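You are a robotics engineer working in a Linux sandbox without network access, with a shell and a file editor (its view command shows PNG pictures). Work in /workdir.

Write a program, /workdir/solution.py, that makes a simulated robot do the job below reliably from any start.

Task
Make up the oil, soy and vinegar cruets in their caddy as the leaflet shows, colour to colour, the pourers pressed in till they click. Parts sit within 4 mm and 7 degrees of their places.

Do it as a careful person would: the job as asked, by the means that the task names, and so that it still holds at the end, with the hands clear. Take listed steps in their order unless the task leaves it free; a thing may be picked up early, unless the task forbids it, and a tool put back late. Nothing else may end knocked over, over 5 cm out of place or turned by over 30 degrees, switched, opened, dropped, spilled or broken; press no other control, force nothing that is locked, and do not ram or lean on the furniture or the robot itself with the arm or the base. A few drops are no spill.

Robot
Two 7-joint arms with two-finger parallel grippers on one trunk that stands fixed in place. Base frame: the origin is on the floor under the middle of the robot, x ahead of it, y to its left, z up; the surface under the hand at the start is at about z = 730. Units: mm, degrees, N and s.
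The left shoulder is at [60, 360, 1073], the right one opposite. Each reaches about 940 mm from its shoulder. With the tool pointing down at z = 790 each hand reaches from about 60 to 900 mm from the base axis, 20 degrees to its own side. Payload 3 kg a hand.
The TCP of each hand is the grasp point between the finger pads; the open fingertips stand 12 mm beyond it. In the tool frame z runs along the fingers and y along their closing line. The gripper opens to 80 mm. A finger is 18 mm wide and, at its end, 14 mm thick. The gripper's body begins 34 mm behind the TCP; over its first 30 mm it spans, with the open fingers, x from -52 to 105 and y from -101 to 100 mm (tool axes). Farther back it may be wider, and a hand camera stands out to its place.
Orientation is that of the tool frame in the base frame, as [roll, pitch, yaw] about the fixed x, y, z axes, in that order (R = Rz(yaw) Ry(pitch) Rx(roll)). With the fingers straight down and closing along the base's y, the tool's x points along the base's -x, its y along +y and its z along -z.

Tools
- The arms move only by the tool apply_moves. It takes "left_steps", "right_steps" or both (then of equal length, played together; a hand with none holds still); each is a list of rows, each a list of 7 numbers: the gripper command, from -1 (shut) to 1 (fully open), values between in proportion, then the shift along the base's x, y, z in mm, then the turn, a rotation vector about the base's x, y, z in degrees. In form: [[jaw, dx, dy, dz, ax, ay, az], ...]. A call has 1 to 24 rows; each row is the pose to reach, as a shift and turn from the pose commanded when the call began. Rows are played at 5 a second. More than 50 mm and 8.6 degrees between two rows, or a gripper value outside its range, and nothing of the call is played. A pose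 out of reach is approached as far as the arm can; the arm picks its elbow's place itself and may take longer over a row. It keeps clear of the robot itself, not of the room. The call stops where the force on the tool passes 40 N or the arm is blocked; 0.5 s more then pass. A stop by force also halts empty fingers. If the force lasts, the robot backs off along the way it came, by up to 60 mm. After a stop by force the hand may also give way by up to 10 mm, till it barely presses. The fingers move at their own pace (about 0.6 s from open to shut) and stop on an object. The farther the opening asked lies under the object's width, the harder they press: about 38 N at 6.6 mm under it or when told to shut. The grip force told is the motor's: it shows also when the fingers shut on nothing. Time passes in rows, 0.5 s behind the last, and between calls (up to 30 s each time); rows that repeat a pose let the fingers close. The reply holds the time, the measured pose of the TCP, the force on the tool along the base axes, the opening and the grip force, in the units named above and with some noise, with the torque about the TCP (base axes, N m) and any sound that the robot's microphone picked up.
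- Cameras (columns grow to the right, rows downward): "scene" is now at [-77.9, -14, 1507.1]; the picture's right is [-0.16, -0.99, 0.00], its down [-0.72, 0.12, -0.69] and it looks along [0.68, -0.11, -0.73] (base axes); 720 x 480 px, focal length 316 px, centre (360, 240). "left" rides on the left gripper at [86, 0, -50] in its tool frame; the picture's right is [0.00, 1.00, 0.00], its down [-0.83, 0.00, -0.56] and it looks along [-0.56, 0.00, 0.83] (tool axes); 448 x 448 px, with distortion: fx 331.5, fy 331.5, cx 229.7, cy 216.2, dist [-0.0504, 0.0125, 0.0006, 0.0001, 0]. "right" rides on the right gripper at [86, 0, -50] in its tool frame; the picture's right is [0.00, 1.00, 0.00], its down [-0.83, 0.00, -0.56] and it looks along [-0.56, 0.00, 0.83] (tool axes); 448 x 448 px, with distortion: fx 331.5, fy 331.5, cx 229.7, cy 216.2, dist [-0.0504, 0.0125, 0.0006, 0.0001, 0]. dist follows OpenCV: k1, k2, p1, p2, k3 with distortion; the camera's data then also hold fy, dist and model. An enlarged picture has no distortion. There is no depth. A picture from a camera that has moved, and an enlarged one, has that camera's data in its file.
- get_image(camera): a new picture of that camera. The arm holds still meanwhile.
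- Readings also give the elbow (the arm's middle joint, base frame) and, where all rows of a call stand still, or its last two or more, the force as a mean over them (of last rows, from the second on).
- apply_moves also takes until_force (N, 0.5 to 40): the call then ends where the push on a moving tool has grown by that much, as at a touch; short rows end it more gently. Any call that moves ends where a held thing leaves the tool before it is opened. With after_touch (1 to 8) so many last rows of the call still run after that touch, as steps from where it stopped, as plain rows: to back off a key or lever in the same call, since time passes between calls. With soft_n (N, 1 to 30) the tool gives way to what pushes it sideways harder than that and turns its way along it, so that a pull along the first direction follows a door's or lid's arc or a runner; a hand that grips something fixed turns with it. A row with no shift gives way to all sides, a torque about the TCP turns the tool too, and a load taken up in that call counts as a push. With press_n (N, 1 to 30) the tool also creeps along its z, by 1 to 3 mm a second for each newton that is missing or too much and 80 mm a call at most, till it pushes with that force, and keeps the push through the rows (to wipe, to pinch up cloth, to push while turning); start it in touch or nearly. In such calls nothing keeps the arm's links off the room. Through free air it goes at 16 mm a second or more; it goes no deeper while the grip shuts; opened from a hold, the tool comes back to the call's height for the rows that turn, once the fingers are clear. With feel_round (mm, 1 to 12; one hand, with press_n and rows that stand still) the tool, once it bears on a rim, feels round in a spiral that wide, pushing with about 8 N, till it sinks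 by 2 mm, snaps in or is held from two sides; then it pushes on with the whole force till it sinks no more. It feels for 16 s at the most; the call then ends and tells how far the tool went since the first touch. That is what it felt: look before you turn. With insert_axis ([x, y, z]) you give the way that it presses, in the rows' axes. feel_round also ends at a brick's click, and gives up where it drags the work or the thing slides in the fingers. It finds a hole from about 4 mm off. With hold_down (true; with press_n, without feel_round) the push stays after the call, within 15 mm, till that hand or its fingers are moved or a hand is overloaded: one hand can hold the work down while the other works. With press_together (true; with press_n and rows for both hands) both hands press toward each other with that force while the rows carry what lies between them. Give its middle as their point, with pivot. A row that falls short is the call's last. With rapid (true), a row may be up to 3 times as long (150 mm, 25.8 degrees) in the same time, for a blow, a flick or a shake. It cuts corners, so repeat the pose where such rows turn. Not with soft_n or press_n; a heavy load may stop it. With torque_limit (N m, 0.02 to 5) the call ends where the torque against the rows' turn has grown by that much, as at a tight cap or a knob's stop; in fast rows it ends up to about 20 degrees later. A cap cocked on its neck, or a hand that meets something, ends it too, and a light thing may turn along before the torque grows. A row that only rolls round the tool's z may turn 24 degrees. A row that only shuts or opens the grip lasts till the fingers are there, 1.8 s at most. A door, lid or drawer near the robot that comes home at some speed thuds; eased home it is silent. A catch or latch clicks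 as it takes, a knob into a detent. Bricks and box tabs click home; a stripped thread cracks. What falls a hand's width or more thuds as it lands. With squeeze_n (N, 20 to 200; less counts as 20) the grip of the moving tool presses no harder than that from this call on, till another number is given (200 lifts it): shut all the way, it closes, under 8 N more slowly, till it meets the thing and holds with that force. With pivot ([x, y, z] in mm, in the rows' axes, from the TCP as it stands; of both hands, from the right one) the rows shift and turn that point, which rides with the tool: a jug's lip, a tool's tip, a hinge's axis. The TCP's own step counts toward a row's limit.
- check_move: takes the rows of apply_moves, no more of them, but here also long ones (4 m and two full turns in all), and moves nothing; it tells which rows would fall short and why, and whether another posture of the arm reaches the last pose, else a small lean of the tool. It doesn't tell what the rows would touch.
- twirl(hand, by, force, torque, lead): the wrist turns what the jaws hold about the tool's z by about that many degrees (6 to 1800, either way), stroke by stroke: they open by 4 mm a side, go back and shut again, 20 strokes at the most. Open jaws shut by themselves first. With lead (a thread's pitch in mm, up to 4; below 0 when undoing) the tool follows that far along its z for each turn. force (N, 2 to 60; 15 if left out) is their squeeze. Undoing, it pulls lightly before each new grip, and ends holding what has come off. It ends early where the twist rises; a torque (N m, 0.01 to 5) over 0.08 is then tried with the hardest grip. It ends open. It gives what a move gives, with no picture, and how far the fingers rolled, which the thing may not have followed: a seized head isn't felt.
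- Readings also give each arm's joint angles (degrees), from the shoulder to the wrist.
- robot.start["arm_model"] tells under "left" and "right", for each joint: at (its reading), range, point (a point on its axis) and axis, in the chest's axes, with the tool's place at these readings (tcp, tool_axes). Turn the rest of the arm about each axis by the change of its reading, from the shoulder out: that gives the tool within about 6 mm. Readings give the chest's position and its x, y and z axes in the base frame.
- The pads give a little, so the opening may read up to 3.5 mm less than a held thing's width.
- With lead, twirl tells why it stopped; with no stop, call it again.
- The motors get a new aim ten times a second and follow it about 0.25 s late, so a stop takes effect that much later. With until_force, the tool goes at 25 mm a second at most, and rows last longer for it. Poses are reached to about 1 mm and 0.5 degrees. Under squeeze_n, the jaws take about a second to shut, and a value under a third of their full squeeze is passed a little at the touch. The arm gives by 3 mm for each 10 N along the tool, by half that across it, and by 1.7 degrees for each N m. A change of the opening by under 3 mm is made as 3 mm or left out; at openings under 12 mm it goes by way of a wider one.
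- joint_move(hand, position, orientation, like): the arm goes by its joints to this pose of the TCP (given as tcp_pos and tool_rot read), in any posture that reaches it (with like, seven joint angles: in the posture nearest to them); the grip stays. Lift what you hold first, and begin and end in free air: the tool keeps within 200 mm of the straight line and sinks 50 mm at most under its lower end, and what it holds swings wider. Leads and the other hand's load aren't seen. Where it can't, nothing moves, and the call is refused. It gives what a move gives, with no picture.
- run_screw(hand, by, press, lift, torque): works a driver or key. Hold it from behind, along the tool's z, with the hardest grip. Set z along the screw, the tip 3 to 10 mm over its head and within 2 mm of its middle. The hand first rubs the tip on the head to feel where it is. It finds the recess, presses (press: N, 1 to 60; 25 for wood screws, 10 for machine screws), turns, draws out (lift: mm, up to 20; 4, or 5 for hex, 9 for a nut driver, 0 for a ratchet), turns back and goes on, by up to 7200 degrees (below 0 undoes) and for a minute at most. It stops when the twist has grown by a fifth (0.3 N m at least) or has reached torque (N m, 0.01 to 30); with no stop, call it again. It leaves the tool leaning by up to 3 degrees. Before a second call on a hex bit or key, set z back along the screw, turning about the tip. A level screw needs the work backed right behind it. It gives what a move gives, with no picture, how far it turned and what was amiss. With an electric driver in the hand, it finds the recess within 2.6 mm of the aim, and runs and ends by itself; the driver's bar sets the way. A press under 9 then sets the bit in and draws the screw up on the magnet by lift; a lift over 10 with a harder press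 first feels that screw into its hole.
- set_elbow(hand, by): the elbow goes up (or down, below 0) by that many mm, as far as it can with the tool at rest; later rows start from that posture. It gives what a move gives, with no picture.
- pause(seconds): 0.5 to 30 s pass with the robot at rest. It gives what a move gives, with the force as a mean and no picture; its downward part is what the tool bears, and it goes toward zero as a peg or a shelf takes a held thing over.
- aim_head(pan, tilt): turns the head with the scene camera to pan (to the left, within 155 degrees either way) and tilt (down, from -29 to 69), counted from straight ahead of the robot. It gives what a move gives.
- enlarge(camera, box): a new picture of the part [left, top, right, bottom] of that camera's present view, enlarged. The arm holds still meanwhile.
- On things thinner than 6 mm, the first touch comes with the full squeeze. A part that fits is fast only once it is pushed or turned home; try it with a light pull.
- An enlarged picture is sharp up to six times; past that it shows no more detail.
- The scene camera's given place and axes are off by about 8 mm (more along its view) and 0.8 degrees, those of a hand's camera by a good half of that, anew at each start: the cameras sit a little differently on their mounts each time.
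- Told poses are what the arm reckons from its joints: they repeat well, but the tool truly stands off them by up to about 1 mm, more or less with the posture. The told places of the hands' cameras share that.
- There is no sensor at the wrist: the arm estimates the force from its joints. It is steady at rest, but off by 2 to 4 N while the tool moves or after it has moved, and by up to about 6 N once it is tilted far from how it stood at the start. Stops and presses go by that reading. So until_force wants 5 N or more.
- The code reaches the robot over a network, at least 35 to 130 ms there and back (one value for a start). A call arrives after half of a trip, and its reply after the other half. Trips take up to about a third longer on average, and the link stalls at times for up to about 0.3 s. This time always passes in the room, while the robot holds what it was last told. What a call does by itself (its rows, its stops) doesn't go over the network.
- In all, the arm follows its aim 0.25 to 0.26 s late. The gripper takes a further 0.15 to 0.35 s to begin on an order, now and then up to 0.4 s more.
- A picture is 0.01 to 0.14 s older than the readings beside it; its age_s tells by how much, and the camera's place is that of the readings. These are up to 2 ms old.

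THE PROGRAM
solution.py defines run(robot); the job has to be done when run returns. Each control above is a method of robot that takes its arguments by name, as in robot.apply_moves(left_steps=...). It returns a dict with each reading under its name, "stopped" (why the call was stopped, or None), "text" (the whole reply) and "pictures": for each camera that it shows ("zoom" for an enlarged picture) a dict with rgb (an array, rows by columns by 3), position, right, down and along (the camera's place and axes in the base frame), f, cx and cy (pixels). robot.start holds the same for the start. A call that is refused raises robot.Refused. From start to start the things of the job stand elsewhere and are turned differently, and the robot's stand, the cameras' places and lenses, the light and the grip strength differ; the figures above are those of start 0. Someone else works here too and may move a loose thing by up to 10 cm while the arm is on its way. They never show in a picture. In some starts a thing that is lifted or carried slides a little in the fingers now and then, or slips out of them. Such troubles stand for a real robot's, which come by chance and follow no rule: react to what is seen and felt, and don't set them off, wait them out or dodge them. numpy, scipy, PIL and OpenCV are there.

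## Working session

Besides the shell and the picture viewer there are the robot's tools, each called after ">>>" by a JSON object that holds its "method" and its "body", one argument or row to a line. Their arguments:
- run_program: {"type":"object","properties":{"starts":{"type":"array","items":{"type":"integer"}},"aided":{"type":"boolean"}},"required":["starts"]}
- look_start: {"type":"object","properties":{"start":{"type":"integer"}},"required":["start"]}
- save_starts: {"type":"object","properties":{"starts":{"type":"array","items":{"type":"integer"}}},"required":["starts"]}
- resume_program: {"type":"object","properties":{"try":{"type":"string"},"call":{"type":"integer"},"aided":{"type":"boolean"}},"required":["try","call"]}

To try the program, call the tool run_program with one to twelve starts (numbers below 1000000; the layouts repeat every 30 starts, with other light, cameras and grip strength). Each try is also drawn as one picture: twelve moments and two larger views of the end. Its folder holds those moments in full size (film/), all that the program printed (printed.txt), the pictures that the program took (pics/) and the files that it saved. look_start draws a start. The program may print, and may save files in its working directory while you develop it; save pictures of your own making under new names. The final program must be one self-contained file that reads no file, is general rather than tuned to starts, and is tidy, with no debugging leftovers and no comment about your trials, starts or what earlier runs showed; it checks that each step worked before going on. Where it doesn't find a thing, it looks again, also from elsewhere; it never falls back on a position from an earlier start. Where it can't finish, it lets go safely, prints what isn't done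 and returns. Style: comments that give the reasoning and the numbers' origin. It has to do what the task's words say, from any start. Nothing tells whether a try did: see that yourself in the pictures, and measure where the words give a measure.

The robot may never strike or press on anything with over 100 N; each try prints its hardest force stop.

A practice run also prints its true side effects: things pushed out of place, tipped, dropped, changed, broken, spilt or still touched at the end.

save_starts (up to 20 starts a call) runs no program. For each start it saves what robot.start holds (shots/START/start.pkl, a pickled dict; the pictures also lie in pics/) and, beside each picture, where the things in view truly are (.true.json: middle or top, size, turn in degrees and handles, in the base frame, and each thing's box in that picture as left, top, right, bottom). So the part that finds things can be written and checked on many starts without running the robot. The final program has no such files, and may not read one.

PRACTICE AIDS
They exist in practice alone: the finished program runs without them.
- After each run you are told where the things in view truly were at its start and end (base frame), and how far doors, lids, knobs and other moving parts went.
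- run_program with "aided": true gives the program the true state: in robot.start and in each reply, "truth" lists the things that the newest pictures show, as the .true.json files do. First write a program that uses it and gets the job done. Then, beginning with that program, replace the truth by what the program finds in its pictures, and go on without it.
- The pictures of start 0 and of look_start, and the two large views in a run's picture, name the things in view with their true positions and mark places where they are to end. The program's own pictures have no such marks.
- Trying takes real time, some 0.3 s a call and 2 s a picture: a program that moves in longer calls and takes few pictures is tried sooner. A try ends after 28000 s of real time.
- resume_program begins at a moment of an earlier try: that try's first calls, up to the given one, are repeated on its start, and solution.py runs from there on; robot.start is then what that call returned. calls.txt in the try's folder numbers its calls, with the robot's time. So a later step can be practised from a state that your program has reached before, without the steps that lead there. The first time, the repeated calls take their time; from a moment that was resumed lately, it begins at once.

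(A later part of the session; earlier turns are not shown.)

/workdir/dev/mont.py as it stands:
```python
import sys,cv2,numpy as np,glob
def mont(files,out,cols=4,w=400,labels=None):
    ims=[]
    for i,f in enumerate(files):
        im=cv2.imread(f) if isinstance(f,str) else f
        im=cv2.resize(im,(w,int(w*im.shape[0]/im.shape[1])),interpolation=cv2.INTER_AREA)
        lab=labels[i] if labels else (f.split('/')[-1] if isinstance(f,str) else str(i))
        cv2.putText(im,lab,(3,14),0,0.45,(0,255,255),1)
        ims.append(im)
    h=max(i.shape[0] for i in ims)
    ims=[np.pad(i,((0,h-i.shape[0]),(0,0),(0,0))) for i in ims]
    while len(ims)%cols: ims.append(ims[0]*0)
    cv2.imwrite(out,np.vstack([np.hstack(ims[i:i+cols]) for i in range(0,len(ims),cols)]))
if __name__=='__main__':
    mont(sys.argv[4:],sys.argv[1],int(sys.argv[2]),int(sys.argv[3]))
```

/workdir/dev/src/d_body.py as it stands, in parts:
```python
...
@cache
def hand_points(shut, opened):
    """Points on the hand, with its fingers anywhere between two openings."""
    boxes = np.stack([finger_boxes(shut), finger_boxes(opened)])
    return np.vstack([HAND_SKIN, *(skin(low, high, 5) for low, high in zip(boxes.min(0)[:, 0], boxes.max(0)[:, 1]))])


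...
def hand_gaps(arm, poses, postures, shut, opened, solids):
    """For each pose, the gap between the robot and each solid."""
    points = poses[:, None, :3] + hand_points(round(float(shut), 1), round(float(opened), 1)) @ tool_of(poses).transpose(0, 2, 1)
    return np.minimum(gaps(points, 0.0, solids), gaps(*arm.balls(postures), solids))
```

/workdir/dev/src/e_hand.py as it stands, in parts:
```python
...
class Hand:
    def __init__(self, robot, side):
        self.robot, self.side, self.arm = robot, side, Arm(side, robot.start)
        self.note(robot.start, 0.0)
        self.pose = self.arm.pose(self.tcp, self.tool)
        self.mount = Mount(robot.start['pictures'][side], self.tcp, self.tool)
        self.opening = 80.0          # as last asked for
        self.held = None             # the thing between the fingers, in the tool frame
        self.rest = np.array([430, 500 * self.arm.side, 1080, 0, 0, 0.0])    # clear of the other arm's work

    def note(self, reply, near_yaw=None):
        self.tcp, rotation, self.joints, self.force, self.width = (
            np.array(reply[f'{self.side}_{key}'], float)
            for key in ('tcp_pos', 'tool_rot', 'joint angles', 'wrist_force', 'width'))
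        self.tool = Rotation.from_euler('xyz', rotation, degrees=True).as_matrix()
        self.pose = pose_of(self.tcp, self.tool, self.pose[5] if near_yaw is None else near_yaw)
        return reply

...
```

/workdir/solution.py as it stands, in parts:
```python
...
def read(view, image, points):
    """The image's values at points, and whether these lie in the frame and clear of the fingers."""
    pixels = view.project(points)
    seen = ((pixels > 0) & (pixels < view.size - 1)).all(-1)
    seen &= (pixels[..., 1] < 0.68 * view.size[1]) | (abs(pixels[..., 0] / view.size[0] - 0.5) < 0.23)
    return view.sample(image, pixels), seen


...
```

```bash
cd /workdir && cat dev/src/g_plan.py dev/src/h_job.py; cat dev/spy.py dev/dv.py
```

```text
# ---------------------------------------------------------------- choosing a grasp

# Where a shape may be taken: the height on it that faces the middle of the pads, its width there, and a cost.
GRIPS = {CRUET: ((132, 26.4, 0), (135, 26.4, 0.5), (62, 52, 1), (45, 52, 1.5), (22, 52, 3)),
         RING: ((12, 40.9, 0), (14.5, 40.9, 1), (16.5, 40.9, 3)),
         POURER: ((42, 8.8, 0), (46, 8.8, 0.2), (52, 8.8, 0.6), (32, 32.7, 2), (24, 32.7, 2)),
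         CAP: ((22, 17, 0), (25, 17, 0.4), (15, 17, 0.6))}
LEANS = (0, 10, 20, 30, 45, 52, 57, 62, 70, 80, 90, 105, 120, 135, 165, 180)    # of the part, from the tool's axis
SPINS = np.arange(0, 360, 15)
TOUCH = 1.5    # the least gap that a plan may leave: the hand stands off its told pose by about 1 mm

Plan = namedtuple('Plan', 'cost hand held width opening pose')


@cache
def holds(shape, height, width):
    """The ways the shape can sit in the fingers at that grip, each with a cost."""
    points, found = hand_points(width + 2 * TOUCH, width + 2 * TOUCH), []
    for lean in {sign * lean for lean in LEANS for sign in (-1, 1)}:
        axis = turn([0, -lean, 0]) @ -UP
        # A part that lies across the pads may pass nearer their tips, which keeps these off the table.
        for shallow in (0, 3.3, 6.6) if 45 <= abs(lean) <= 135 else (0,):
            held = Thing(shape, None, 2 * UP + shallow * unit(UP - axis[2] * axis) - height * axis, axis)
            if held.distance(points).min() > TOUCH - 0.3:
                found.append((held, (shallow / 6) ** 2))
    return found


def poses_for(arm, held, thing, spins=SPINS, level=None):
    """The poses that bring what is held (in the tool frame) to where the thing is. At spin 0 the fingers
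    close along level, or else along a level line."""
    level = across(thing.axis)[0] if level is None else unit(level - level @ thing.axis * thing.axis)
    closing = turn(np.outer(spins, thing.axis)) @ level
    there = np.stack([np.broadcast_to(thing.axis, closing.shape), closing, np.cross(thing.axis, closing)], -1)
    own = unit([0, 1, 0] - held.axis[1] * held.axis)
    tools = there @ [held.axis, own, np.cross(held.axis, own)]
    return arm.pose(thing.foot - tools @ held.foot, tools)


def nearest_pose(arm, held, thing, pose):
    """The one of those poses that differs least from this one."""
    exact = poses_for(arm, held, thing, [0], tool_of(pose)[:, 1])[0]
    return pose_of(exact[:3], tool_of(exact), pose[5])


def rate(hand, poses, width, opening, solids):
    """What each pose costs in narrow gaps and strained joints; inf where it cannot be taken."""
    costs = np.full(len(poses), np.inf)
    lowest = poses[:, 2] + (tool_of(poses)[:, 2] @ hand_points(width, opening).T).min(1)
    fine = np.flatnonzero(lowest > TABLE + TOUCH)
    if len(fine):
        postures, spare = hand.postures(poses[fine])
        fine, postures, spare = (values[spare > 10] for values in (fine, postures, spare))
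    if len(fine):
        room = hand_gaps(hand.arm, poses[fine], postures, width, opening, solids)
        twist = abs(poses[fine, 5] - hand.arm.bearing(poses[fine]))
        costs[fine] = np.where(room.min(1) < TOUCH, np.inf, (np.maximum(9 - room, 0) ** 2).sum(1) / 18 +
                               np.maximum(25 - spare, 0) / 10 + twist / 200)
    return costs


def leaning(poses, easy, most):
    """The cost of tilting the hand: 1 at easy degrees, inf beyond most."""
    return np.where(tilt_of(poses) > most, np.inf, (tilt_of(poses) / easy) ** 2)


def best_place(hand, held, width, goals, solids):
    """The best (cost, goal, pose) at which to let go of what is held; goals are (thing, cost, easy tilt, most tilt)."""
    poses = np.array([poses_for(hand.arm, held, goal[0]) for goal in goals])
    costs = np.array([cost + leaning(options, easy, most) for options, (_, cost, easy, most) in zip(poses, goals)])
    costs[abs(tool_of(poses.reshape(-1, 6))[:, 2, 1]).reshape(costs.shape) > 0.4] = np.inf
    fine = np.isfinite(costs)
    if fine.any():
        costs[fine] += rate(hand, poses[fine], width, width + 12, solids)
    best = np.unravel_index(costs.argmin(), costs.shape)
    return costs[best], goals[best[0]][0], poses[best]


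def best_plan(hands, thing, goals, solids):
    """The cheapest grasp, by either hand, from which the thing can be put at one of the goals; or None."""
    picks = []
    for hand, (height, width, cost) in product(hands, GRIPS[thing.shape]):
        if thing.shape is CRUET and height > 100 and thing.tilt > 30:
            continue    # its weight would swing it round in the fingers
        options = holds(thing.shape, height, width)
        poses = np.array([poses_for(hand.arm, held, thing) for held, _ in options])
        roll = abs(tool_of(poses.reshape(-1, 6))[:, 2, 1]).reshape(poses.shape[:2])
        base = leaning(poses, 30, 46) + np.where(roll > 0.4, np.inf, 4 * roll) + [[cost + extra] for _, extra in options]
        fine = np.isfinite(base)
        for margin, narrowness in ((8, 0), (3.5, 1.5)) if fine.any() else ():
            costs = base + narrowness
            costs[fine] += rate(hand, poses[fine], width, width + 2 * margin, solids)
            picks += [Plan(row.min(), hand, held, width, width + 2 * margin, ways[row.argmin()])
                      for row, ways, (held, _) in zip(costs, poses, options) if np.isfinite(row.min())]
    best, places = None, {}
    for pick in sorted(picks, key=lambda pick: pick.cost):
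        if best and pick.cost > best.cost:
            break
        if (pick.hand, pick.held) not in places:
            places[pick.hand, pick.held] = best_place(pick.hand, pick.held, pick.width, goals, solids)[0]
        total = pick.cost + places[pick.hand, pick.held]
        if total < (best.cost if best else np.inf):
            best = pick._replace(cost=total)
    return best


# ---------------------------------------------------------------- the job

STEPS = list(product((CRUET, RING, POURER, CAP), COLOURS))    # the leaflet's steps 2 to 5
# For each shape: what it goes onto, the height of its foot on that, and how far it slides to get there.
SEATS = {CRUET: (WELL, 10, 30), RING: (CRUET, 118.6, 21.4), POURER: (CRUET, 122, 18), CAP: (POURER, 36, 28)}
# The score from which a find is believed; look-alikes reach about 0.1 less. A label's edges are soft.
BELIEVED = {CRUET: 0.40, RING: 0.55, POURER: 0.52, CAP: 0.55}
STILL = np.zeros((1, 3))


def paint_of(shape, colour):
    return 'black' if shape is CAP else colour


class Job(Bench):

    # ------------------------------------------------------------ knowing where things are

    def seat(self, shape, colour):
        """Where that step's part belongs, and the thing that takes it; None while that thing is not in place."""
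        under, height, _ = SEATS[shape]
        host = self.wells[COLOURS.index(colour)] if under is WELL else self.seated(under, colour)
        return host and (Thing(shape, paint_of(shape, colour), host.at(height), host.axis), host)

    def seated(self, shape, colour):
        """The part that sits in that step's place, if there is one."""
        seat = self.seat(shape, colour)
        for part in self.parts if seat else ():
            if ((part.shape, part.colour) == (shape, seat[0].colour) and part.tilt < 6 and
                    np.linalg.norm(part.middle - seat[0].middle) < 3):
                return part
        return None

    def loose(self):
        placed = [self.seated(*step) for step in STEPS]
        return [part for part in self.parts if part not in placed]

    def allowed(self, point):
        x, y, _ = self.axes @ (point - self.origin)
        return abs(x) < 350 and abs(y) < 600 and self.leaflet.distance(point) > 3

    def missing(self):
        return (Counter((shape, paint_of(shape, colour)) for shape, colour in STEPS) -
                Counter((part.shape, part.colour) for part in self.parts))

    def update(self, views):
        """Strikes out the parts that the views show to be gone, and looks in them for those that are missing."""
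        for part in self.loose():
            scores, exposure = match(part, views, grid(span(3, 1.5), span(3, 1.5), [0]), self.things(part))
            if exposure > 0.7 and scores.max() * (exposure + 0.5) / exposure < 0.6 * BELIEVED[part.shape]:
                print(f'the {part} is no longer where it was')
                self.parts.remove(part)
        for shape in (RING, POURER, CRUET, CAP):    # the surest first: what is found explains its patches
            for (wanted, colour), count in self.missing().items():
                if wanted is shape:
                    for score, part in search(shape, colour, views, self.things(), self.allowed)[:count]:
                        print(f'  found {part} {score:.2f} {part.middle.round()} tilt {part.tilt:.0f}')
                        if score > BELIEVED[shape]:
                            self.parts.append(self.refined(part, views, (4, 2))[1])

    def refined(self, part, views, reaches):
        """The share of the part's outline that the views bear out, and the part as they show it."""
        options = []
        for option in [part.moved()] + [flipped(part)] * bool(part.shape is CAP or part.shape is CRUET and part.tilt > 45):
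            others = self.things(part)
            share = fit([option], views, reaches, others)[0]
            for level, way in product((TABLE, BOARD_TOP), (UP, -UP)):    # what stands, stands square
                if angle(option.axis, way) < 9 and abs(option.middle[2] - option.shape.length / 2 - level) < 2.5:
                    middle = np.r_[option.middle[:2], level + option.shape.length / 2]
                    option.foot, option.axis = middle - way * option.shape.length / 2, way
                    share = fit([option], views, reaches[-1:], others, [staying(option, 0.05, lean=0.03)])[0]
            options.append((share, option))
        if len(options) > 1: print('   flip', [(round(float(s), 2), o.axis.round(2)) for s, o in options])
        if part.shape is RING and options[0][1].tilt > 90:
            return options[0][0], flipped(options[0][1])
        return max(options, key=lambda option: option[0] + 0.05 * option[1].axis[2])

    def set_out(self):
        """Finds the caddy, the board, the leaflet and the parts, and calibrates the cameras on the way."""
        views = self.sweep()
        for hand in self.hands:
            balance(hand.mount, views)
        for colour in COLOURS:
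            found = search(WELL, colour, views, [], lambda p: 450 < p[0] < 950 and abs(p[1]) < 600, (BOARD_TOP,))
            if not found or found[0][0] < 0.3:
                raise Setback(f'the {colour} well is not to be seen')
            self.wells.append(found[0][1])
        level = [staying(Thing(WELL, None, [*well.foot[:2], BOARD_TOP]), 0.1, lean=0.1) for well in self.wells]
        for hand in self.hands:
            fit(self.wells, [view for view in views if view.mount is hand.mount], (8, 4, 2), (), level, hand.mount)
        row = self.wells[0].foot - self.wells[2].foot
        board = find_board(views, np.r_[self.wells[1].foot[:2], np.degrees(np.arctan2(-row[0], row[1]))])
        self.lay_out(board, find_leaflet(views, board))
        self.blocks.append(Block(self.origin, self.axes, (-400, -640, 0), (360, 640, 885)))    # cruets may be anywhere
        for hand in self.hands:
            self.calibrate(hand)
        board = find_board(views, board)
        leaflet = find_leaflet(views, board)
        print('board', board, 'leaflet', leaflet - board, 'wells', *[w.foot for w in self.wells])
        self.lay_out(board, leaflet)
        self.update(views)

    def inspect(self, part):
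        """Looks at a loose part closely from two sides. Gives it as it lies now."""
        hand = min(self.hands, key=lambda hand: np.linalg.norm(hand.arm.shoulder - part.middle))
        options = grid(span(150, 15) - 30 * hand.arm.side, (-20, 0, 20), (210, 270, 340))
        poses, fine = self.lookouts(hand, part.middle, options)
        eyes = poses[:, :3] + tool_of(poses) @ hand.mount.eye
        sights = unit(part.middle - eyes)
        hidden = gaps(np.linspace(eyes, part.middle, 30, axis=1), 0.0, self.things(part) + [self.leaflet]).min(1)
        costs = (np.where(fine, 0, np.inf) + abs(options[:, 0]) / 60 + abs(options[:, 1]) / 30 + options[:, 2] / 100 +
                 np.maximum(min(part.size, FAR) - hidden, 0) / 5 + 4 * (part.shape is CRUET) * (abs(sights @ part.axis) > 0.85))
        wide, close = [], []
        for _ in range(2):
            if not np.isfinite(costs.min()):
                raise Setback(f'no camera gets a view of the {part}')
            self.travel(hand, poses[costs.argmin()])
            wide.append(hand.look())
            close.append(hand.zoom(part.middle, part.size + 10))
            costs += np.maximum(35 - angle(sights, sights[costs.argmin()]), 0) / 5
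        self.update(wide)
        if part not in self.parts:
            raise Setback(f'the {part} has to be looked at anew')
        share, seen = self.refined(part, close, (3, 1.5, 0.7))
        print(f'  inspect {part} {share:.2f} {seen.middle} {seen.axis} moved {seen.middle - part.middle}')
        if share < BELIEVED[part.shape] - 0.1:
            self.parts.remove(part)
            raise Setback(f'the {part} does not look right from close by')
        part.foot, part.axis = seen.foot, seen.axis

    # ------------------------------------------------------------ handling

    def spots(self, part, seat, upright):
        """Free places on the table before the board, in reach of both hands, at which to stand or lay the part."""
        goals = []
        for x, y in grid((-235, -285), span(240, 80)):
            foot = np.array([self.origin[0] + x, y, TABLE])
            if min(thing.distance(foot + 15 * UP) for thing in self.things(part)) < (60 if upright else 90):
                continue
            way = (np.linalg.norm(foot - part.middle) + np.linalg.norm(foot - seat.middle)) / 500
            if upright:
                goals.append((Thing(part.shape, part.colour, foot), way, 60, 82))
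                continue
            # With its upper end toward the robot, it is then taken with the wrist at ease.
            for yaw in (180, 135, 225, 90, 270):
                axis = heading(yaw)
                lying = Thing(part.shape, part.colour, foot + part.shape.radius * UP - axis * part.shape.length / 2, axis)
                goals.append((lying, way + abs(yaw - 180) / 45, 45, 82))
        return goals

    def pick(self, part, plan):
        hand = plan.hand
        hand.opening = plan.opening
        top = max(part.foot[2], part.at(part.shape.length)[2]) + part.shape.radius * np.sin(np.radians(part.tilt))
        rise = max(top + 28 - plan.pose[2], 30) * UP    # the fingertips wait some 15 mm over its top
        self.travel(hand, shifted(plan.pose, rise))
        # This last look tells whether it is still there, and takes out the error of this very posture.
        seen, view = part.moved(), hand.zoom(part.at([0, part.shape.length]), part.shape.radius + 8)
        share = fit([seen], [view], (3, 1.5), self.things(part), [staying(part, 0.1, 1.0, 0.3)], slack=0.02)[0]
        print(f'  hover {share:.2f} {seen.middle - part.middle}')
        if share < BELIEVED[part.shape] - 0.2 or np.linalg.norm(seen.middle - part.middle) > 3.5:
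            raise Setback(f'the {part} is not under the fingers')
        pose = shifted(plan.pose, seen.middle - part.middle)
        hand.move(shifted(pose, rise - 8 * UP))
        reply = hand.feel(pose, 7, 4)
        print('  down', reply['stopped'], hand.tcp - pose[:3], hand.force)
        if reply['stopped']:
            if hand.tcp[2] > pose[2] + 2.5:
                raise Setback(f'the fingers met something on their way down to the {part}')
            hand.move(shifted(hand.pose, UP))
        hand.grip(0)
        print('  width', hand.width, plan.width)
        if not -5 < hand.width - plan.width < 2.5:
            hand.grip(plan.opening)
            raise Setback(f'the fingers shut to {hand.width:.0f} mm, which is not the {part}')
        hand.hold(seen)
        hand.held.foot[1] = hand.held.axis[1] = 0    # the pads centre it
        hand.gripped = hand.width
        self.parts.remove(part)
        hand.move(shifted(hand.pose, 25 * UP), step=10)
        self.still_held(hand)

    def still_held(self, hand):
        if hand.width < hand.gripped - 4:
            lost, hand.held = hand.held, None
            raise Setback(f'the {lost} has slipped out of the fingers')

    def gauge(self, hand):
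        """Measures how the load sits in the fingers now, since it may have slid."""
        self.still_held(hand)
        load = hand.load
        view = hand.zoom(load.at([0, load.shape.length]), load.shape.radius + 8)
        view.held = []
        closing = hand.tool[:, 1]
        centred = [(closing, height, hand.tcp @ closing, 0.3) for height in (0, load.shape.length)]
        seen = load.moved()
        share = fit([seen], [view], (3, 1.5, 0.7), (), [centred + staying(load, 0.5, 0.5, 2)], slack=0.02)[0]
        print(f'  gauge {share:.2f} {(seen.middle - load.middle) @ hand.tool} {angle(seen.axis, load.axis):.1f} force {hand.force}')
        hand.hold(seen)

    def put(self, hand, goals, solids, step=None):
        shape = hand.held.shape
        cost, goal, pose = best_place(hand, hand.held, hand.gripped, goals, solids)
        if not np.isfinite(cost):
            raise Setback(f'the {hand.held} cannot be put down as it is held')
        rise = ((SEATS[shape][2] if step else 0) + 15) * UP
        print('  place', goal.foot, pose)
        self.travel(hand, shifted(pose, rise))
        self.gauge(hand)
        if step:
            host = self.seat(*step)[1]
            seen = host.moved()
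            view = hand.zoom(host.at([MARKS[host.shape][0] - 20, host.shape.length]), host.shape.radius + 8)
            share = fit([seen], [view], (2.5, 1.2), self.things(host), [staying(host, 0.15, 1.0, 0.1)], slack=0.02)[0]
            print(f'  host {share:.2f} {seen.middle - host.middle}')
            goal = goal.moved(seen.middle - host.middle)
        pose = nearest_pose(hand.arm, hand.held, goal, pose)
        hand.move(shifted(pose, rise - 9 * UP))
        reply = hand.feel(shifted(pose, -(6 if step else 0.5) * UP), 8, 2)
        print('  in', reply['stopped'], hand.tcp - pose[:3], hand.force, {k: v for k, v in reply.items() if 'sound' in k or 'micro' in k})
        if step and shape is POURER:
            reply = hand.feel(shifted(hand.pose, -18 * UP), 25, 1)
            print('  press', reply['stopped'], hand.tcp - pose[:3], hand.force, reply['text'].split('head pan')[-1], [k for k in reply if k not in self.hands[0].robot.start])
        hand.move(nearest_pose(hand.arm, hand.held, goal, hand.pose)) if hand.tcp[2] < pose[2] - 1 else None
        self.parts.append(goal.moved())
        hand.held = None
        hand.grip(hand.gripped + 12)
        part = self.parts[-1]
        hand.move(shifted(hand.pose, max(part.at(shape.length)[2] + 35 - hand.tcp[2], 40) * UP), step=12)
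        view = hand.zoom(part.at([0, shape.length]), shape.radius + 10)
        seen = part.moved()
        share = fit([seen], [view], (4, 2, 1), self.things(part), [staying(part, 3, 0.3, 3)], slack=0.02)[0]
        print(f'  after {share:.2f} {seen.middle - part.middle} tilt {seen.tilt:.1f}')

    def advance(self, shape, colour):
        """One move toward a step: the part goes to its seat if it can, or else to where it then can."""
        seat = self.seat(shape, colour)[0]
        parts = [part for part in self.loose() if (part.shape, part.colour) == (shape, seat.colour)]
        if not parts:
            self.update(self.sweep())
            raise Setback(f'the {seat} had to be searched for')
        part = min(parts, key=lambda part: part.tilt + np.linalg.norm(part.middle - seat.middle) / 20)
        self.inspect(part)
        solids = self.blocks + self.things(part)
        for kind in range(3):
            goals = self.spots(part, seat, kind == 1) if kind else [(seat, 0, 10, 21)]
            plan = best_plan(self.hands, part, goals, solids)
            if plan:
                print(f'{part}: kind {kind} {plan.hand.side} cost {plan.cost:.1f} open {plan.opening} held {plan.held.foot} {plan.held.axis} pose {plan.pose}')
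                self.pick(part, plan)
                self.put(plan.hand, goals, solids, None if kind else (shape, colour))
                return
        raise Setback(f'there is no way to take the {part}')

    def work(self):
        self.set_out()
        tries = Counter()
        while True:
            todo = [step for step in STEPS if self.seat(*step) and not self.seated(*step) and tries[step] < 5]
            if not todo:
                break
            tries[todo[0]] += 1
            try:
                self.advance(*todo[0])
            except Setback as setback:
                print('SETBACK', setback)
                for hand in self.hands:
                    if hand.held:
                        return
                    hand.move(shifted(hand.pose, 50 * UP))
        for hand in self.hands:
            self.travel(hand, hand.rest)


def run(robot):
    np.set_printoptions(precision=2, suppress=True, linewidth=160)
    Job(robot).work()


# ---- dev wrapper: records every reply so that a try can be replayed offline
import pickle as _pickle, time as _time
_inner = run
class _Spy:
    def __init__(s, robot):
        s._r = robot; s.start = robot.start; s.Refused = robot.Refused; s.log = [('start', {}, s._thin(robot.start))]
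    def _thin(s, o):
        return {**o, 'pictures': {k: {a: b for a, b in p.items() if a != 'rgb'} for k, p in o.get('pictures', {}).items()}}
    def __getattr__(s, name):
        def call(**kw):
            o = getattr(s._r, name)(**kw); s.log.append((name, kw, s._thin(o))); return o
        return call
def run(robot):
    global SPY
    SPY = _Spy(robot); t0 = _time.process_time()
    try: _inner(SPY)
    finally:
        _pickle.dump(SPY.log, open('spy.pkl', 'wb')); print('cpu %.0f s' % (_time.process_time() - t0))
# dev helpers: load sources and logged pictures
import glob,pickle,json,sys,os,time
for _f in sorted(glob.glob('/workdir/dev/src/*.py')): exec(compile(open(_f).read(),_f,'exec'))
np.set_printoptions(precision=2,suppress=True,linewidth=160)
def load_log(d,mounts=None):
    log=pickle.load(open(d+'/log.pkl','rb'))
    files=sorted(f for f in glob.glob(d+'/pics/*.png') if not os.path.basename(f).startswith('000'))
    mounts=mounts or {'left':Mount(),'right':Mount()}
    out=[]
    for e,f in zip(log,files):
        h=e['cam']; p=dict(e['pic'],rgb=cv2.imread(f)[:,:,::-1]); o=e['o']
        v=View(p,mounts[h],np.array(o[h+'_tcp_pos']),Rotation.from_euler('xyz',o[h+'_tool_rot'],degrees=True).as_matrix(),o[h+'_width'])
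        v.tag=e['tag']; v.hand=h; v.file=f; v.o=o; out.append(v)
    return out,mounts
def draw(view,things,reach=None,others=(),gain=1.0,k=1):
    im=cv2.resize((255*np.clip(view.rgb[:,:,::-1]/255.,0,1)**(1/gain)).astype(np.uint8),None,fx=k,fy=k,interpolation=cv2.INTER_CUBIC)
    for t in things:
        if reach:
            P,N,off,w,paint=find_edges(view,t,max(reach,1.5*view.scale(t.middle)),others)
            for q,ww in zip(view.project(P+off[:,None]*N),w):
                if ww>0.3: cv2.circle(im,tuple(((q+.5)*k*4-2).astype(int)),5,(255,0,255),-1,shift=2)
        else: P=t.outline(view.eye,max(1,1.5*view.scale(t.middle)))[0]
        for q in view.project(P): cv2.circle(im,tuple(((q+.5)*k*4-2).astype(int)),3,(255,255,0),-1,shift=2)
    return im
sys.path.insert(0,'/workdir/dev')
from mont import mont
def truth(s):
    th={}
    for c in ['scene','left','right']:
        for t in json.load(open(f'/workdir/shots/{s%30}/pics/000_{c}.true.json'))['things']: th[(t['name'],tuple(t['centre']))]=t
    return list(th.values())
class Diverged(BaseException): pass
class Replay:
    """Stands in for the robot, answering from a recorded try."""
    class Refused(Exception): pass
    def __init__(s,d):
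        s.d=d; s.log=pickle.load(open(d+'/spy.pkl','rb')); s.i=1
        s.files=sorted((f for f in glob.glob(d+'/pics/*.png') if not os.path.basename(f).startswith('000')),key=lambda f:int(os.path.basename(f).split('_')[0])); s.k=0
        s.start=s.log[0][2]
        for c,p in s.start['pictures'].items(): p['rgb']=cv2.imread(f'{d}/pics/000_{c}.png')[:,:,::-1]
    def __getattr__(s,name):
        def call(**kw):
            if s.i>=len(s.log) or s.log[s.i][0]!=name: raise Diverged(f'call {s.i}: {name}')
            o=s.log[s.i][2]; s.i+=1
            for c,p in o['pictures'].items(): p['rgb']=cv2.imread(s.files[s.k])[:,:,::-1]; s.k+=1
            return o
        return call
def all_views(d):
    """Every picture of a recorded try as a View (tag = call number), with fresh mounts."""
    r=Replay(d); hands={s:Hand(r,s) for s in ('left','right')}; out=[]
    for i,(name,kw,_) in enumerate(r.log[1:],1):
        o=getattr(r,name)()
        if 'left_tcp_pos' in o:
            for h in hands.values(): h.note(o)
        for c,p in o['pictures'].items():
            v=hands[kw['camera']].view(p); v.tag=i; v.hand=kw['camera']; v.zoom=c=='zoom'; out.append(v)
    return out,{s:h.mount for s,h in hands.items()}
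def calibrated(d,s):
    """Sweep views of a recorded try with mounts calibrated; wells."""
    if os.path.exists(d+'/spy.pkl'): V,M=all_views(d); S=V[:12]; C=[v for v in V[12:26] if v.zoom]
    else:
        log=pickle.load(open(d+'/log.pkl','rb')); files=sorted(f for f in glob.glob(d+'/pics/*.png') if not os.path.basename(f).startswith('000')); M={}; S=[]
        for e,f in zip(log,files):
            h=e['cam']; p=dict(e['pic'],rgb=cv2.imread(f)[:,:,::-1]); o=e['o']; tcp=np.array(o[h+'_tcp_pos']); R=Rotation.from_euler('xyz',o[h+'_tool_rot'],degrees=True).as_matrix()
            M.setdefault(h,Mount(p,tcp,R)); S.append(View(M[h],tcp,R,80,None,p)); S[-1].hand=h
        C=S
    cy={0:-120,1:-70,2:-120,3:-120,4:80,5:30,6:-70,7:-120,8:30,9:-220,10:-70,11:-120,12:30,26:80,28:-220}[s%30]; cx=703 if s%30 in(4,6,8,26) else 653
    W=[Thing(WELL,c,[cx,cy+d_,742]) for c,d_ in zip(COLOURS,(88,0,-88))]
    for h in M:
        balance(M[h],S)
        for r in ((12,8,4),(2,1)):
            fit(W,[v for v in C if v.hand==h],r,priors=[[(e,l,t@e,.2) for e in np.eye(3) for l,t in((0,w0),(100,w0+100*UP))] for w0 in [np.array([cx,cy+d_,742.]) for d_ in(88,0,-88)]],mount=M[h])
    return S,W
```

```bash
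cd /workdir && sed -i 's/        self.held = None             # the thing between the fingers, in the tool frame/&\n        self.gripped = 0.0           # the opening at which the fingers took it/' dev/src/e_hand.py && cat dev/src/*.py dev/spy.py > solution.py && python3 -c "import ast;ast.parse(open('solution.py').read())"
```

```text
(no output)
```

>>> {"method": "run_program", "body": {
  "starts": [0]
}}

```text
start 0: the program crashed; ended at 129 s after 63 calls; force stops 0; side effects: cr oil is still touched; picture: runs/012_start0/film.png
truly, at the start (base frame, mm): oil cruet middle [680.0, 246.0, 812.0], turned 144.0 degrees; drip ring middle [632.0, -342.0, 748.0], turned -77.0 degrees; dust cap middle [866.0, -41.0, 745.0], turned 12.0 degrees; soy cruet middle [708.0, 112.0, 812.0], turned -147.0 degrees; drip ring middle [574.0, -563.0, 736.0], turned -165.0 degrees; dust cap middle [800.0, -431.0, 757.0], turned 66.0 degrees; vinegar cruet middle [511.0, -111.0, 812.0], turned 104.0 degrees; drip ring middle [505.0, -373.0, 748.0], turned 159.0 degrees; dust cap middle [737.0, -433.0, 757.0], turned -75.0 degrees; pourer middle [770.0, -253.0, 758.0], turned -165.0 degrees; pourer middle [759.0, -385.0, 758.0], turned 152.0 degrees; pourer middle [671.0, -505.0, 758.0], turned 6.0 degrees; bottle caddy middle [653.0, -120.0, 762.0], turned -90.0 degrees; long bamboo board middle [673.0, -120.0, 745.0], turned -90.0 degrees
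truly, at the end (base frame, mm): oil cruet middle [679.0, 247.0, 837.0], turned 144.0 degrees; drip ring middle [632.0, -342.0, 748.0], turned -77.0 degrees; dust cap middle [866.0, -41.0, 745.0], turned 12.0 degrees; soy cruet middle [708.0, 112.0, 812.0], turned -147.0 degrees; drip ring middle [574.0, -563.0, 736.0], turned -165.0 degrees; dust cap middle [800.0, -431.0, 757.0], turned 66.0 degrees; vinegar cruet middle [511.0, -111.0, 812.0], turned 104.0 degrees; drip ring middle [505.0, -373.0, 748.0], turned 159.0 degrees; dust cap middle [737.0, -433.0, 757.0], turned -75.0 degrees; pourer middle [772.0, -262.0, 759.0], turned -75.0 degrees; pourer middle [755.0, -394.0, 759.0], turned -118.0 degrees; pourer middle [672.0, -514.0, 759.0], turned -84.0 degrees; bottle caddy middle [653.0, -120.0, 762.0], turned -90.0 degrees; long bamboo board middle [673.0, -120.0, 745.0], turned -90.0 degrees
.91  741.9 ]
  found red ring 0.91 [ 632. -340.  748.] tilt 0
  found green ring 0.89 [ 574. -561.  736.] tilt 0
  found blue ring 0.91 [ 503. -371.  748.] tilt 0
  found red pourer 0.85 [ 769. -251.  758.] tilt 90
  found green pourer 0.81 [ 758. -385.  758.] tilt 90
  found blue pourer 0.75 [ 670. -501.  758.] tilt 90
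  found red cruet 0.65 [677. 247. 812.] tilt 0
  found green cruet 0.57 [707. 113. 812.] tilt 0
  found blue cruet 0.70 [ 507. -110.  812.] tilt 0
  found black cap 0.89 [ 736. -432.  758.] tilt 0
   flip [(0.98, array([-0.,  0.,  1.])), (0.97, array([ 0., -0., -1.]))]
  found black cap 0.86 [ 801. -430.  758.] tilt 0
   flip [(1.0, array([-0.,  0.,  1.])), (1.0, array([ 0., -0., -1.]))]
  found black cap 0.85 [865. -41. 746.] tilt 0
   flip [(0.85, array([-0.,  0.,  1.])), (0.92, array([ 0., -0., -1.]))]
  inspect red cruet 0.72 [678.44 246.59 812.  ] [ 0. -0.  1.] moved [-0.27  0.57 -0.01]
red cruet: kind 0 left cost 0.0 open 42.4 held [  0.   0. 134.] [ 0.  0. -1.] pose [678.44 246.59 876.     0.     0.   -15.  ]
  hover 0.74 [-0.46 -0.1   0.02]
  down None [ 0.22 -0.19 -0.32] [ 0.6  0.9 -0.6]
  width 26.8 26.4
cpu 36 s
Traceback (most recent call last):
  File "solution.py", line 1301, in run
    try: _inner(SPY)
         ~~~~~~^^^^^
  File "solution.py", line 1283, in run
    Job(robot).work()
    ~~~~~~~~~~~~~~~^^
  File "solution.py", line 1270, in work
    self.advance(*todo[0])
    ~~~~~~~~~~~~^^^^^^^^^^
  File "solution.py", line 1257, in advance
    self.put(plan.hand, goals, solids, None if kind else (shape, colour))
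    ~~~~~~~~^^^^^^^^^^^^^^^^^^^^^^^^^^^^^^^^^^^^^^^^^^^^^^^^^^^^^^^^^^^^^
  File "solution.py", line 1209, in put
    cost, goal, pose = best_place(hand, hand.held, hand.gripped, goals, solids)
                       ~~~~~~~~~~^^^^^^^^^^^^^^^^^^^^^^^^^^^^^^^^^^^^^^^^^^^^^^
  File "solution.py", line 974, in best_place
    costs[fine] += rate(hand, poses[fine], width, width + 12, solids)
                   ~~~~^^^^^^^^^^^^^^^^^^^^^^^^^^^^^^^^^^^^^^^^^^^^^^
  File "solution.py", line 949, in rate
    lowest = poses[:, 2] + (tool_of(poses)[:, 2] @ hand_points(width, opening).T).min(1)
                                                   ~~~~~~~~~~~^^^^^^^^^^^^^^^^
TypeError: unhashable type: 'numpy.ndarray'
```

```bash
cd /workdir && python3 - <<'E'
import re
p='dev/src/e_hand.py'; s=open(p).read()
s=s.replace("""        self.tcp, rotation, self.joints, self.force, self.width = (
            np.array(reply[f'{self.side}_{key}'], float)
            for key in ('tcp_pos', 'tool_rot', 'joint angles', 'wrist_force', 'width'))
""","""        self.tcp, rotation, self.joints, self.force = (
            np.array(reply[f'{self.side}_{key}'], float) for key in ('tcp_pos', 'tool_rot', 'joint angles', 'wrist_force'))
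        self.width = float(reply[f'{self.side}_width'])
""")
open(p,'w').write(s)
p='dev/src/d_body.py'; s=open(p).read()
s=s.replace("hand_points(round(float(shut), 1), round(float(opened), 1))","hand_points(shut, opened)")
open(p,'w').write(s)
E
cat > build.sh <<'E'
#!/bin/sh
cd /workdir && cat dev/src/*.py dev/spy.py > solution.py && python3 -m pyflakes solution.py 2>/dev/null | head; python3 -c "import ast;ast.parse(open('solution.py').read())"
E
chmod +x build.sh; ./build.sh; cat runs/012_start0/printed.txt | head -5
```

```text
board [ 672.09 -119.93   -0.02] leaflet [ 174.   -300.06    1.  ] wells [652.04 -30.07 742.1 ] [ 651.98 -118.46  741.98] [ 651.87 -206.91  741.9 ]
  found red ring 0.91 [ 632. -340.  748.] tilt 0
  found green ring 0.89 [ 574. -561.  736.] tilt 0
  found blue ring 0.91 [ 503. -371.  748.] tilt 0
  found red pourer 0.85 [ 769. -251.  758.] tilt 90
```

>>> {"method": "run_program", "body": {
  "starts": [0]
}}

```text
start 0: the program ran to its end; ended at 1102 s after 743 calls; force stops 0; side effects: none; picture: runs/013_start0/film.png
truly, at the start (base frame, mm): oil cruet middle [680.0, 246.0, 812.0], turned 144.0 degrees; drip ring middle [632.0, -342.0, 748.0], turned -77.0 degrees; dust cap middle [866.0, -41.0, 745.0], turned 12.0 degrees; soy cruet middle [708.0, 112.0, 812.0], turned -147.0 degrees; drip ring middle [574.0, -563.0, 736.0], turned -165.0 degrees; dust cap middle [800.0, -431.0, 757.0], turned 66.0 degrees; vinegar cruet middle [511.0, -111.0, 812.0], turned 104.0 degrees; drip ring middle [505.0, -373.0, 748.0], turned 159.0 degrees; dust cap middle [737.0, -433.0, 757.0], turned -75.0 degrees; pourer middle [770.0, -253.0, 758.0], turned -165.0 degrees; pourer middle [759.0, -385.0, 758.0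], turned 152.0 degrees; pourer middle [671.0, -505.0, 758.0], turned 6.0 degrees; bottle caddy middle [653.0, -120.0, 762.0], turned -90.0 degrees; long bamboo board middle [673.0, -120.0, 745.0], turned -90.0 degrees
truly, at the end (base frame, mm): oil cruet middle [653.0, -32.0, 826.0], turned 129.0 degrees; drip ring middle [631.0, -338.0, 748.0], turned -90.0 degrees; dust cap middle [866.0, -41.0, 745.0], turned 12.0 degrees; soy cruet middle [653.0, -119.0, 826.0], turned -177.0 degrees; drip ring middle [573.0, -563.0, 736.0], turned -165.0 degrees; dust cap middle [800.0, -431.0, 757.0], turned 66.0 degrees; vinegar cruet middle [653.0, -207.0, 826.0], turned 90.0 degrees; drip ring middle [505.0, -371.0, 748.0], turned 165.0 degrees; dust cap middle [737.0, -431.0, 757.0], turned -64.0 degrees; pourer middle [653.0, -32.0, 911.0], turned 27.0 degrees; pourer middle [653.0, -119.0, 911.0], turned 0.0 degrees; pourer middle [653.0, -207.0, 911.0], turned 18.0 degrees
 way to take the black cap
   flip [(0.86, array([ 0., -0.,  1.])), (0.66, array([ 0.,  0., -1.]))]
  inspect black cap 0.86 [864.6  -40.31 745.49] [ 0. -0.  1.] moved [0.06 0.08 0.  ]
SETBACK there is no way to take the black cap
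   flip [(0.92, array([ 0., -0.,  1.])), (0.87, array([ 0., -0., -1.]))]
  inspect black cap 0.92 [ 735.72 -431.74  757.5 ] [ 0. -0.  1.] moved [-0.85  0.02 -0.01]
black cap: kind 0 right cost 1.4 open 33 held [ 0.  0. 24.] [ 0.  0. -1.] pose [ 735.72 -431.74  766.      0.01    0.    -15.  ]
  hover 1.00 [-0.42 -0.16 -0.01]
  down None [ 0.5  -0.39  0.42] [0.1 0.7 0.8]
  width 10.8 17
SETBACK the fingers shut to 33 mm, which is not the black cap
   flip [(0.93, array([ 0., -0.,  1.])), (0.83, array([ 0., -0., -1.]))]
  inspect black cap 0.93 [ 735.7  -431.64  757.49] [ 0. -0.  1.] moved [-0.02  0.1  -0.  ]
black cap: kind 0 right cost 1.4 open 33 held [ 0.  0. 24.] [ 0.  0. -1.] pose [ 735.7  -431.64  765.99    0.01    0.    -15.  ]
  hover 1.00 [-0.45 -0.2  -0.02]
  down None [-0.25  0.04 -0.07] [ 0.2  0.9 -1.3]
  width 10.8 17
SETBACK the fingers shut to 33 mm, which is not the black cap
   flip [(0.93, array([ 0., -0.,  1.])), (0.81, array([ 0., -0., -1.]))]
  inspect black cap 0.93 [ 735.75 -431.28  757.49] [ 0. -0.  1.] moved [ 0.05  0.36 -0.  ]
black cap: kind 0 right cost 1.4 open 33 held [ 0.  0. 24.] [ 0.  0. -1.] pose [ 735.75 -431.28  765.99    0.01    0.      0.  ]
  hover 0.91 [-0.54 -0.63 -0.03]
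  down None [ 0.39 -0.89 -0.16] [ 0.   0.3 -0.7]
  width 11.0 17
SETBACK the fingers shut to 33 mm, which is not the black cap
   flip [(0.93, array([ 0., -0.,  1.])), (0.93, array([ 0., -0., -1.]))]
  inspect black cap 0.93 [ 735.8  -431.22  757.5 ] [ 0. -0.  1.] moved [0.06 0.06 0.01]
black cap: kind 0 right cost 1.4 open 33 held [ 0.  0. 24.] [ 0.  0. -1.] pose [ 735.8  -431.22  766.      0.      0.      0.  ]
  hover 0.91 [-1.09 -0.33 -0.07]
  down None [ 0.18  0.35 -0.22] [-0.8  0.1 -1.2]
  width 11.0 17
SETBACK the fingers shut to 33 mm, which is not the black cap
   flip [(0.93, array([ 0., -0.,  1.])), (0.93, array([ 0., -0., -1.]))]
  inspect black cap 0.93 [ 735.42 -430.39  757.5 ] [ 0. -0.  1.] moved [-0.39  0.83 -0.  ]
black cap: kind 0 right cost 1.5 open 33 held [ 0.  0. 24.] [ 0.  0. -1.] pose [ 735.42 -430.39  766.      0.      0.     15.  ]
  hover 0.89 [-0.38 -0.57 -0.01]
  down None [-0.13 -0.34 -0.29] [-1.  -0.2 -1.3]
  width 11.0 17
SETBACK the fingers shut to 33 mm, which is not the black cap
cpu 143 s
```

```bash
cd /workdir && grep -v "flip\|found" runs/013_start0/printed.txt | cut -c1-330 | awk '!/inspect/' | head -120
```

```text
board [ 672.04 -119.74   -0.1 ] leaflet [ 174.   -300.38    1.  ] wells [652.06 -30.09 742.1 ] [ 651.98 -118.45  741.98] [ 651.83 -206.88  741.89]
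red cruet: kind 0 left cost 0.0 open 42.4 held [  0.   0. 134.] [ 0.  0. -1.] pose [678.32 246.59 876.     0.     0.   -15.  ]
  hover 0.74 [-0.51  0.23  0.02]
  down None [-0.11 -0.52  0.48] [ 0.4  0.4 -0.9]
  width 26.5 26.4
  place [652.06 -30.08 752.1 ] [651.95 -29.86 886.69  -0.13  -0.12 -30.  ]
  gauge 0.77 [ 0.08 -0.03 -0.13] 0.3 force [ 1.7 -0.2 -0.2]
  host 0.87 [-1.45 -0.88  0.01]
  in stopped in row 20 (left hand): the force on the tool changed by as much as was asked; the commanded pose now lies on the row's line, as far along as the tool got [ 0.49 -0.84  3.64] [0.3 0.5 0. ] {}
  after 0.88 [-0.15 -0.14  5.35] tilt 0.2
green cruet: kind 0 left cost 0.1 open 42.4 held [  0.   0. 134.] [ 0.  0. -1.] pose [706.07 112.81 876.    -0.    -0.   -15.  ]
  hover 0.54 [-0.43 -0.01  0.  ]
  down None [ 0.26  0.61 -0.1 ] [-0.2  1.  -0.2]
  width 26.5 26.4
  place [ 651.99 -118.45  751.98] [ 652.22 -118.55  885.89    0.12    0.18  -45.  ]
  gauge 0.66 [0.22 0.04 0.19] 0.1 force [-0.7  1.8 -2.7]
  host 0.84 [-1.11  0.   -0.  ]
  in stopped in row 21 (left hand): the force on the tool changed by as much as was asked; the commanded pose now lies on the row's line, as far along as the tool got [-0.21 -0.06  3.23] [ 1.3  1.3 -1.2] {}
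  after 0.77 [-0.3  -0.06  3.84] tilt 0.2
the red pourer is no longer where it was
blue cruet: kind 0 right cost 0.0 open 42.4 held [  0.   0. 134.] [ 0.  0. -1.] pose [ 509.44 -109.65  876.     -0.     -0.01   30.  ]
  hover 0.73 [-0.39 -0.56 -0.  ]
  down None [-0.55  0.71  0.  ] [-0.2  1.5 -2.6]
  width 26.2 26.4
  place [ 651.84 -206.88  751.89] [ 652.14 -206.88  885.89   -0.07    0.38   15.  ]
  gauge 0.67 [-0.12  0.27  0.09] 0.1 force [-0.9 -0.1 -3. ]
  host 0.81 [-0.27  0.42  0.01]
  in stopped in row 20 (right hand): the force on the tool changed by as much as was asked; the commanded pose now lies on the row's line, as far along as the tool got [0.31 0.18 3.7 ] [-0.5 -0.8 -2.6] {}
  after 0.86 [-0.17  0.33  2.27] tilt 0.5
the green pourer is no longer where it was
red ring: kind 0 right cost 2.9 open 56.9 held [ 0.   0.  16.5] [ 0.  0. -1.] pose [ 631.05 -340.28  758.51   -0.     -0.     15.  ]
  hover 1.00 [ 0.18 -0.23  0.14]
  down None [ 0.08 -0.28  0.85] [ 0.2 -0.2 -1.3]
  width 19.5 40.9
SETBACK the fingers shut to 56 mm, which is not the red ring
red ring: kind 0 right cost 2.9 open 56.9 held [ 0.   0.  16.5] [ 0.  0. -1.] pose [ 630.26 -339.68  758.51   -0.     -0.     15.  ]
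  hover 1.00 [ 0.05 -0.39  0.13]
  down None [ 0.38 -0.33 -0.34] [ 0.1  1.1 -0.5]
  width 19.2 40.9
SETBACK the fingers shut to 57 mm, which is not the red ring
red ring: kind 0 right cost 2.9 open 56.9 held [ 0.   0.  16.5] [ 0.  0. -1.] pose [ 629.88 -338.95  758.51   -0.     -0.     15.  ]
  hover 1.00 [-0.01 -0.46  0.09]
  down None [0.43 0.31 0.2 ] [ 1.2 -1.4 -1.5]
  width 19.2 40.9
SETBACK the fingers shut to 57 mm, which is not the red ring
red ring: kind 0 right cost 2.9 open 56.9 held [ 0.   0.  16.5] [ 0.  0. -1.] pose [ 630.05 -338.3   758.51   -0.     -0.     15.  ]
  hover 1.00 [-0.58 -0.5   0.07]
  down None [ 0.53 -0.51  0.31] [ 0.5 -0.3 -2.2]
  width 19.2 40.9
SETBACK the fingers shut to 57 mm, which is not the red ring
red ring: kind 0 right cost 2.9 open 56.9 held [ 0.   0.  16.5] [ 0.  0. -1.] pose [ 629.49 -337.75  758.52   -0.     -0.     15.  ]
  hover 1.00 [-0.13 -0.07  0.12]
  down None [-0.16 -0.38 -0.24] [-0.4 -0.2 -1.7]
  width 19.2 40.9
SETBACK the fingers shut to 57 mm, which is not the red ring
green ring: kind 0 right cost 3.1 open 56.9 held [ 0.   0.  16.5] [ 0.  0. -1.] pose [ 573.38 -561.29  746.51   -0.     -0.    -60.  ]
  hover 0.98 [-0.03  0.08  0.08]
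  down None [ 0.05  0.01 -0.39] [ 1.   0.  -0.3]
  width 19.2 40.9
SETBACK the fingers shut to 57 mm, which is not the green ring
green ring: kind 0 right cost 3.1 open 56.9 held [ 0.   0.  16.5] [ 0.  0. -1.] pose [ 572.91 -561.51  746.51   -0.     -0.    -60.  ]
  hover 0.98 [ 0.11 -0.14  0.1 ]
  down None [ 0.59  0.96 -0.02] [-0.4  1.3 -1.2]
  width 19.2 40.9
SETBACK the fingers shut to 57 mm, which is not the green ring
green ring: kind 0 right cost 3.1 open 56.9 held [ 0.   0.  16.5] [ 0.  0. -1.] pose [ 572.99 -561.5   746.51   -0.     -0.    -60.  ]
  hover 0.98 [ 0.08 -0.11  0.11]
  down None [-0.07  0.21  0.19] [ 0.6  0.6 -1.3]
  width 19.2 40.9
SETBACK the fingers shut to 57 mm, which is not the green ring
green ring: kind 0 right cost 3.1 open 56.9 held [ 0.   0.  16.5] [ 0.  0. -1.] pose [ 572.8  -561.84  746.51   -0.     -0.    -60.  ]
  hover 0.99 [-0.18  0.2   0.08]
  down None [-0.03 -0.46 -0.49] [-0.7  0.  -1. ]
  width 19.2 40.9
SETBACK the fingers shut to 57 mm, which is not the green ring
green ring: kind 0 right cost 3.1 open 56.9 held [ 0.   0.  16.5] [ 0.  0. -1.] pose [ 571.89 -561.65  746.51   -0.     -0.    -60.  ]
  hover 0.98 [0.38 0.28 0.08]
  down None [ 0.03 -0.13  0.21] [ 0.  1. -2.]
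  width 19.2 40.9
SETBACK the fingers shut to 57 mm, which is not the green ring
blue ring: kind 0 right cost 2.8 open 56.9 held [ 0.   0.  16.5] [ 0.  0. -1.] pose [ 504.03 -371.81  758.52    0.01   -0.01   -0.  ]
  hover 0.97 [-0.14  0.3   0.09]
  down None [0.41 0.6  0.19] [ 0.  -0.8 -0.6]
  width 19.2 40.9
SETBACK the fingers shut to 57 mm, which is not the blue ring
blue ring: kind 0 right cost 2.8 open 56.9 held [ 0.   0.  16.5] [ 0.  0. -1.] pose [ 503.85 -371.2   758.52    0.01   -0.     -0.  ]
  hover 0.97 [-0.02  0.34  0.09]
  down None [ 0.17 -0.04  0.39] [ 0.1  0.7 -1.3]
  width 19.2 40.9
SETBACK the fingers shut to 57 mm, which is not the blue ring
blue ring: kind 0 right cost 2.8 open 56.9 held [ 0.   0.  16.5] [ 0.  0. -1.] pose [ 503.91 -370.36  758.52    0.01   -0.01   -0.  ]
  hover 0.97 [-0.38  0.14  0.06]
  down None [-0.13 -0.58  0.62] [ 0.  -0.7 -0.7]
  width 19.2 40.9
SETBACK the fingers shut to 57 mm, which is not the blue ring
blue ring: kind 0 right cost 7.4 open 56.9 held [ 2.52  0.   16.28] [-0.17  0.   -0.98] pose [ 503.49 -369.62  758.47   -9.66    2.58 -105.  ]
  hover 0.99 [0.81 0.54 0.02]
  down None [0.51 0.27 0.51] [ 0.2 -0.2 -1.3]
  width 19.5 40.9
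SETBACK the fingers shut to 56 mm, which is not the blue ring
blue ring: kind 0 right cost 5.0 open 56.9 held [ 0.   0.  16.5] [ 0.  0. -1.] pose [ 503.9  -370.58  758.52   -0.     -0.01  -30.  ]
  hover 1.00 [-0.66  0.39  0.02]
  down None [-0.25  0.49 -0.24] [-0.1 -0.2 -0.3]
  width 19.5 40.9
SETBACK the fingers shut to 56 mm, which is not the blue ring
red pourer: kind 2 right cost 4.7 open 24.8 held [42.   0.   5.3] [-1.  0. -0.] pose [ 775.24 -239.29  763.76   -0.03    0.1    15.38]
  hover 0.81 [-0.14 -0.74  0.05]
  down None [-0.29 -0.37  0.09] [1.1 0.3 0.4]
  width 8.0 8.8
  place [ 437.04 -128.    746.35] [ 437.04 -169.65  751.67   -0.29    0.    -90.  ]
  gauge 0.81 [ 0.73 -0.51 -0.25] 0.3 force [ 0.8  0.1 -1.5]
  in None [ 0.57 -0.44  0.23] [ 0.1  0.8 -2.4] {}
  after 0.79 [-1.06 -0.48  0.72] tilt 89.7
red pourer: kind 1 right cost 3.7 open 24.8 held [-42.1    0.    20.83] [ 0.94  0.   -0.34] pose [ 435.18 -176.27  751.58   19.75   -0.04   89.88]
  hover 0.75 [ 0.29 -0.84  0.01]
  down None [-0.17  0.31  0.81] [-0.5  0.3 -1.2]
  width 8.0 8.8
  place [ 387.04 -160.    730.  ] [ 391.28 -155.76  776.57  -49.49   49.49   45.  ]
  gauge 0.16 [0.24 0.01 0.5 ] 2.3 force [ 2.3 -0.9  0.8]
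  in None [ 0.34 -0.62  0.34] [ 2.6 -1.2  4.5] {}
```

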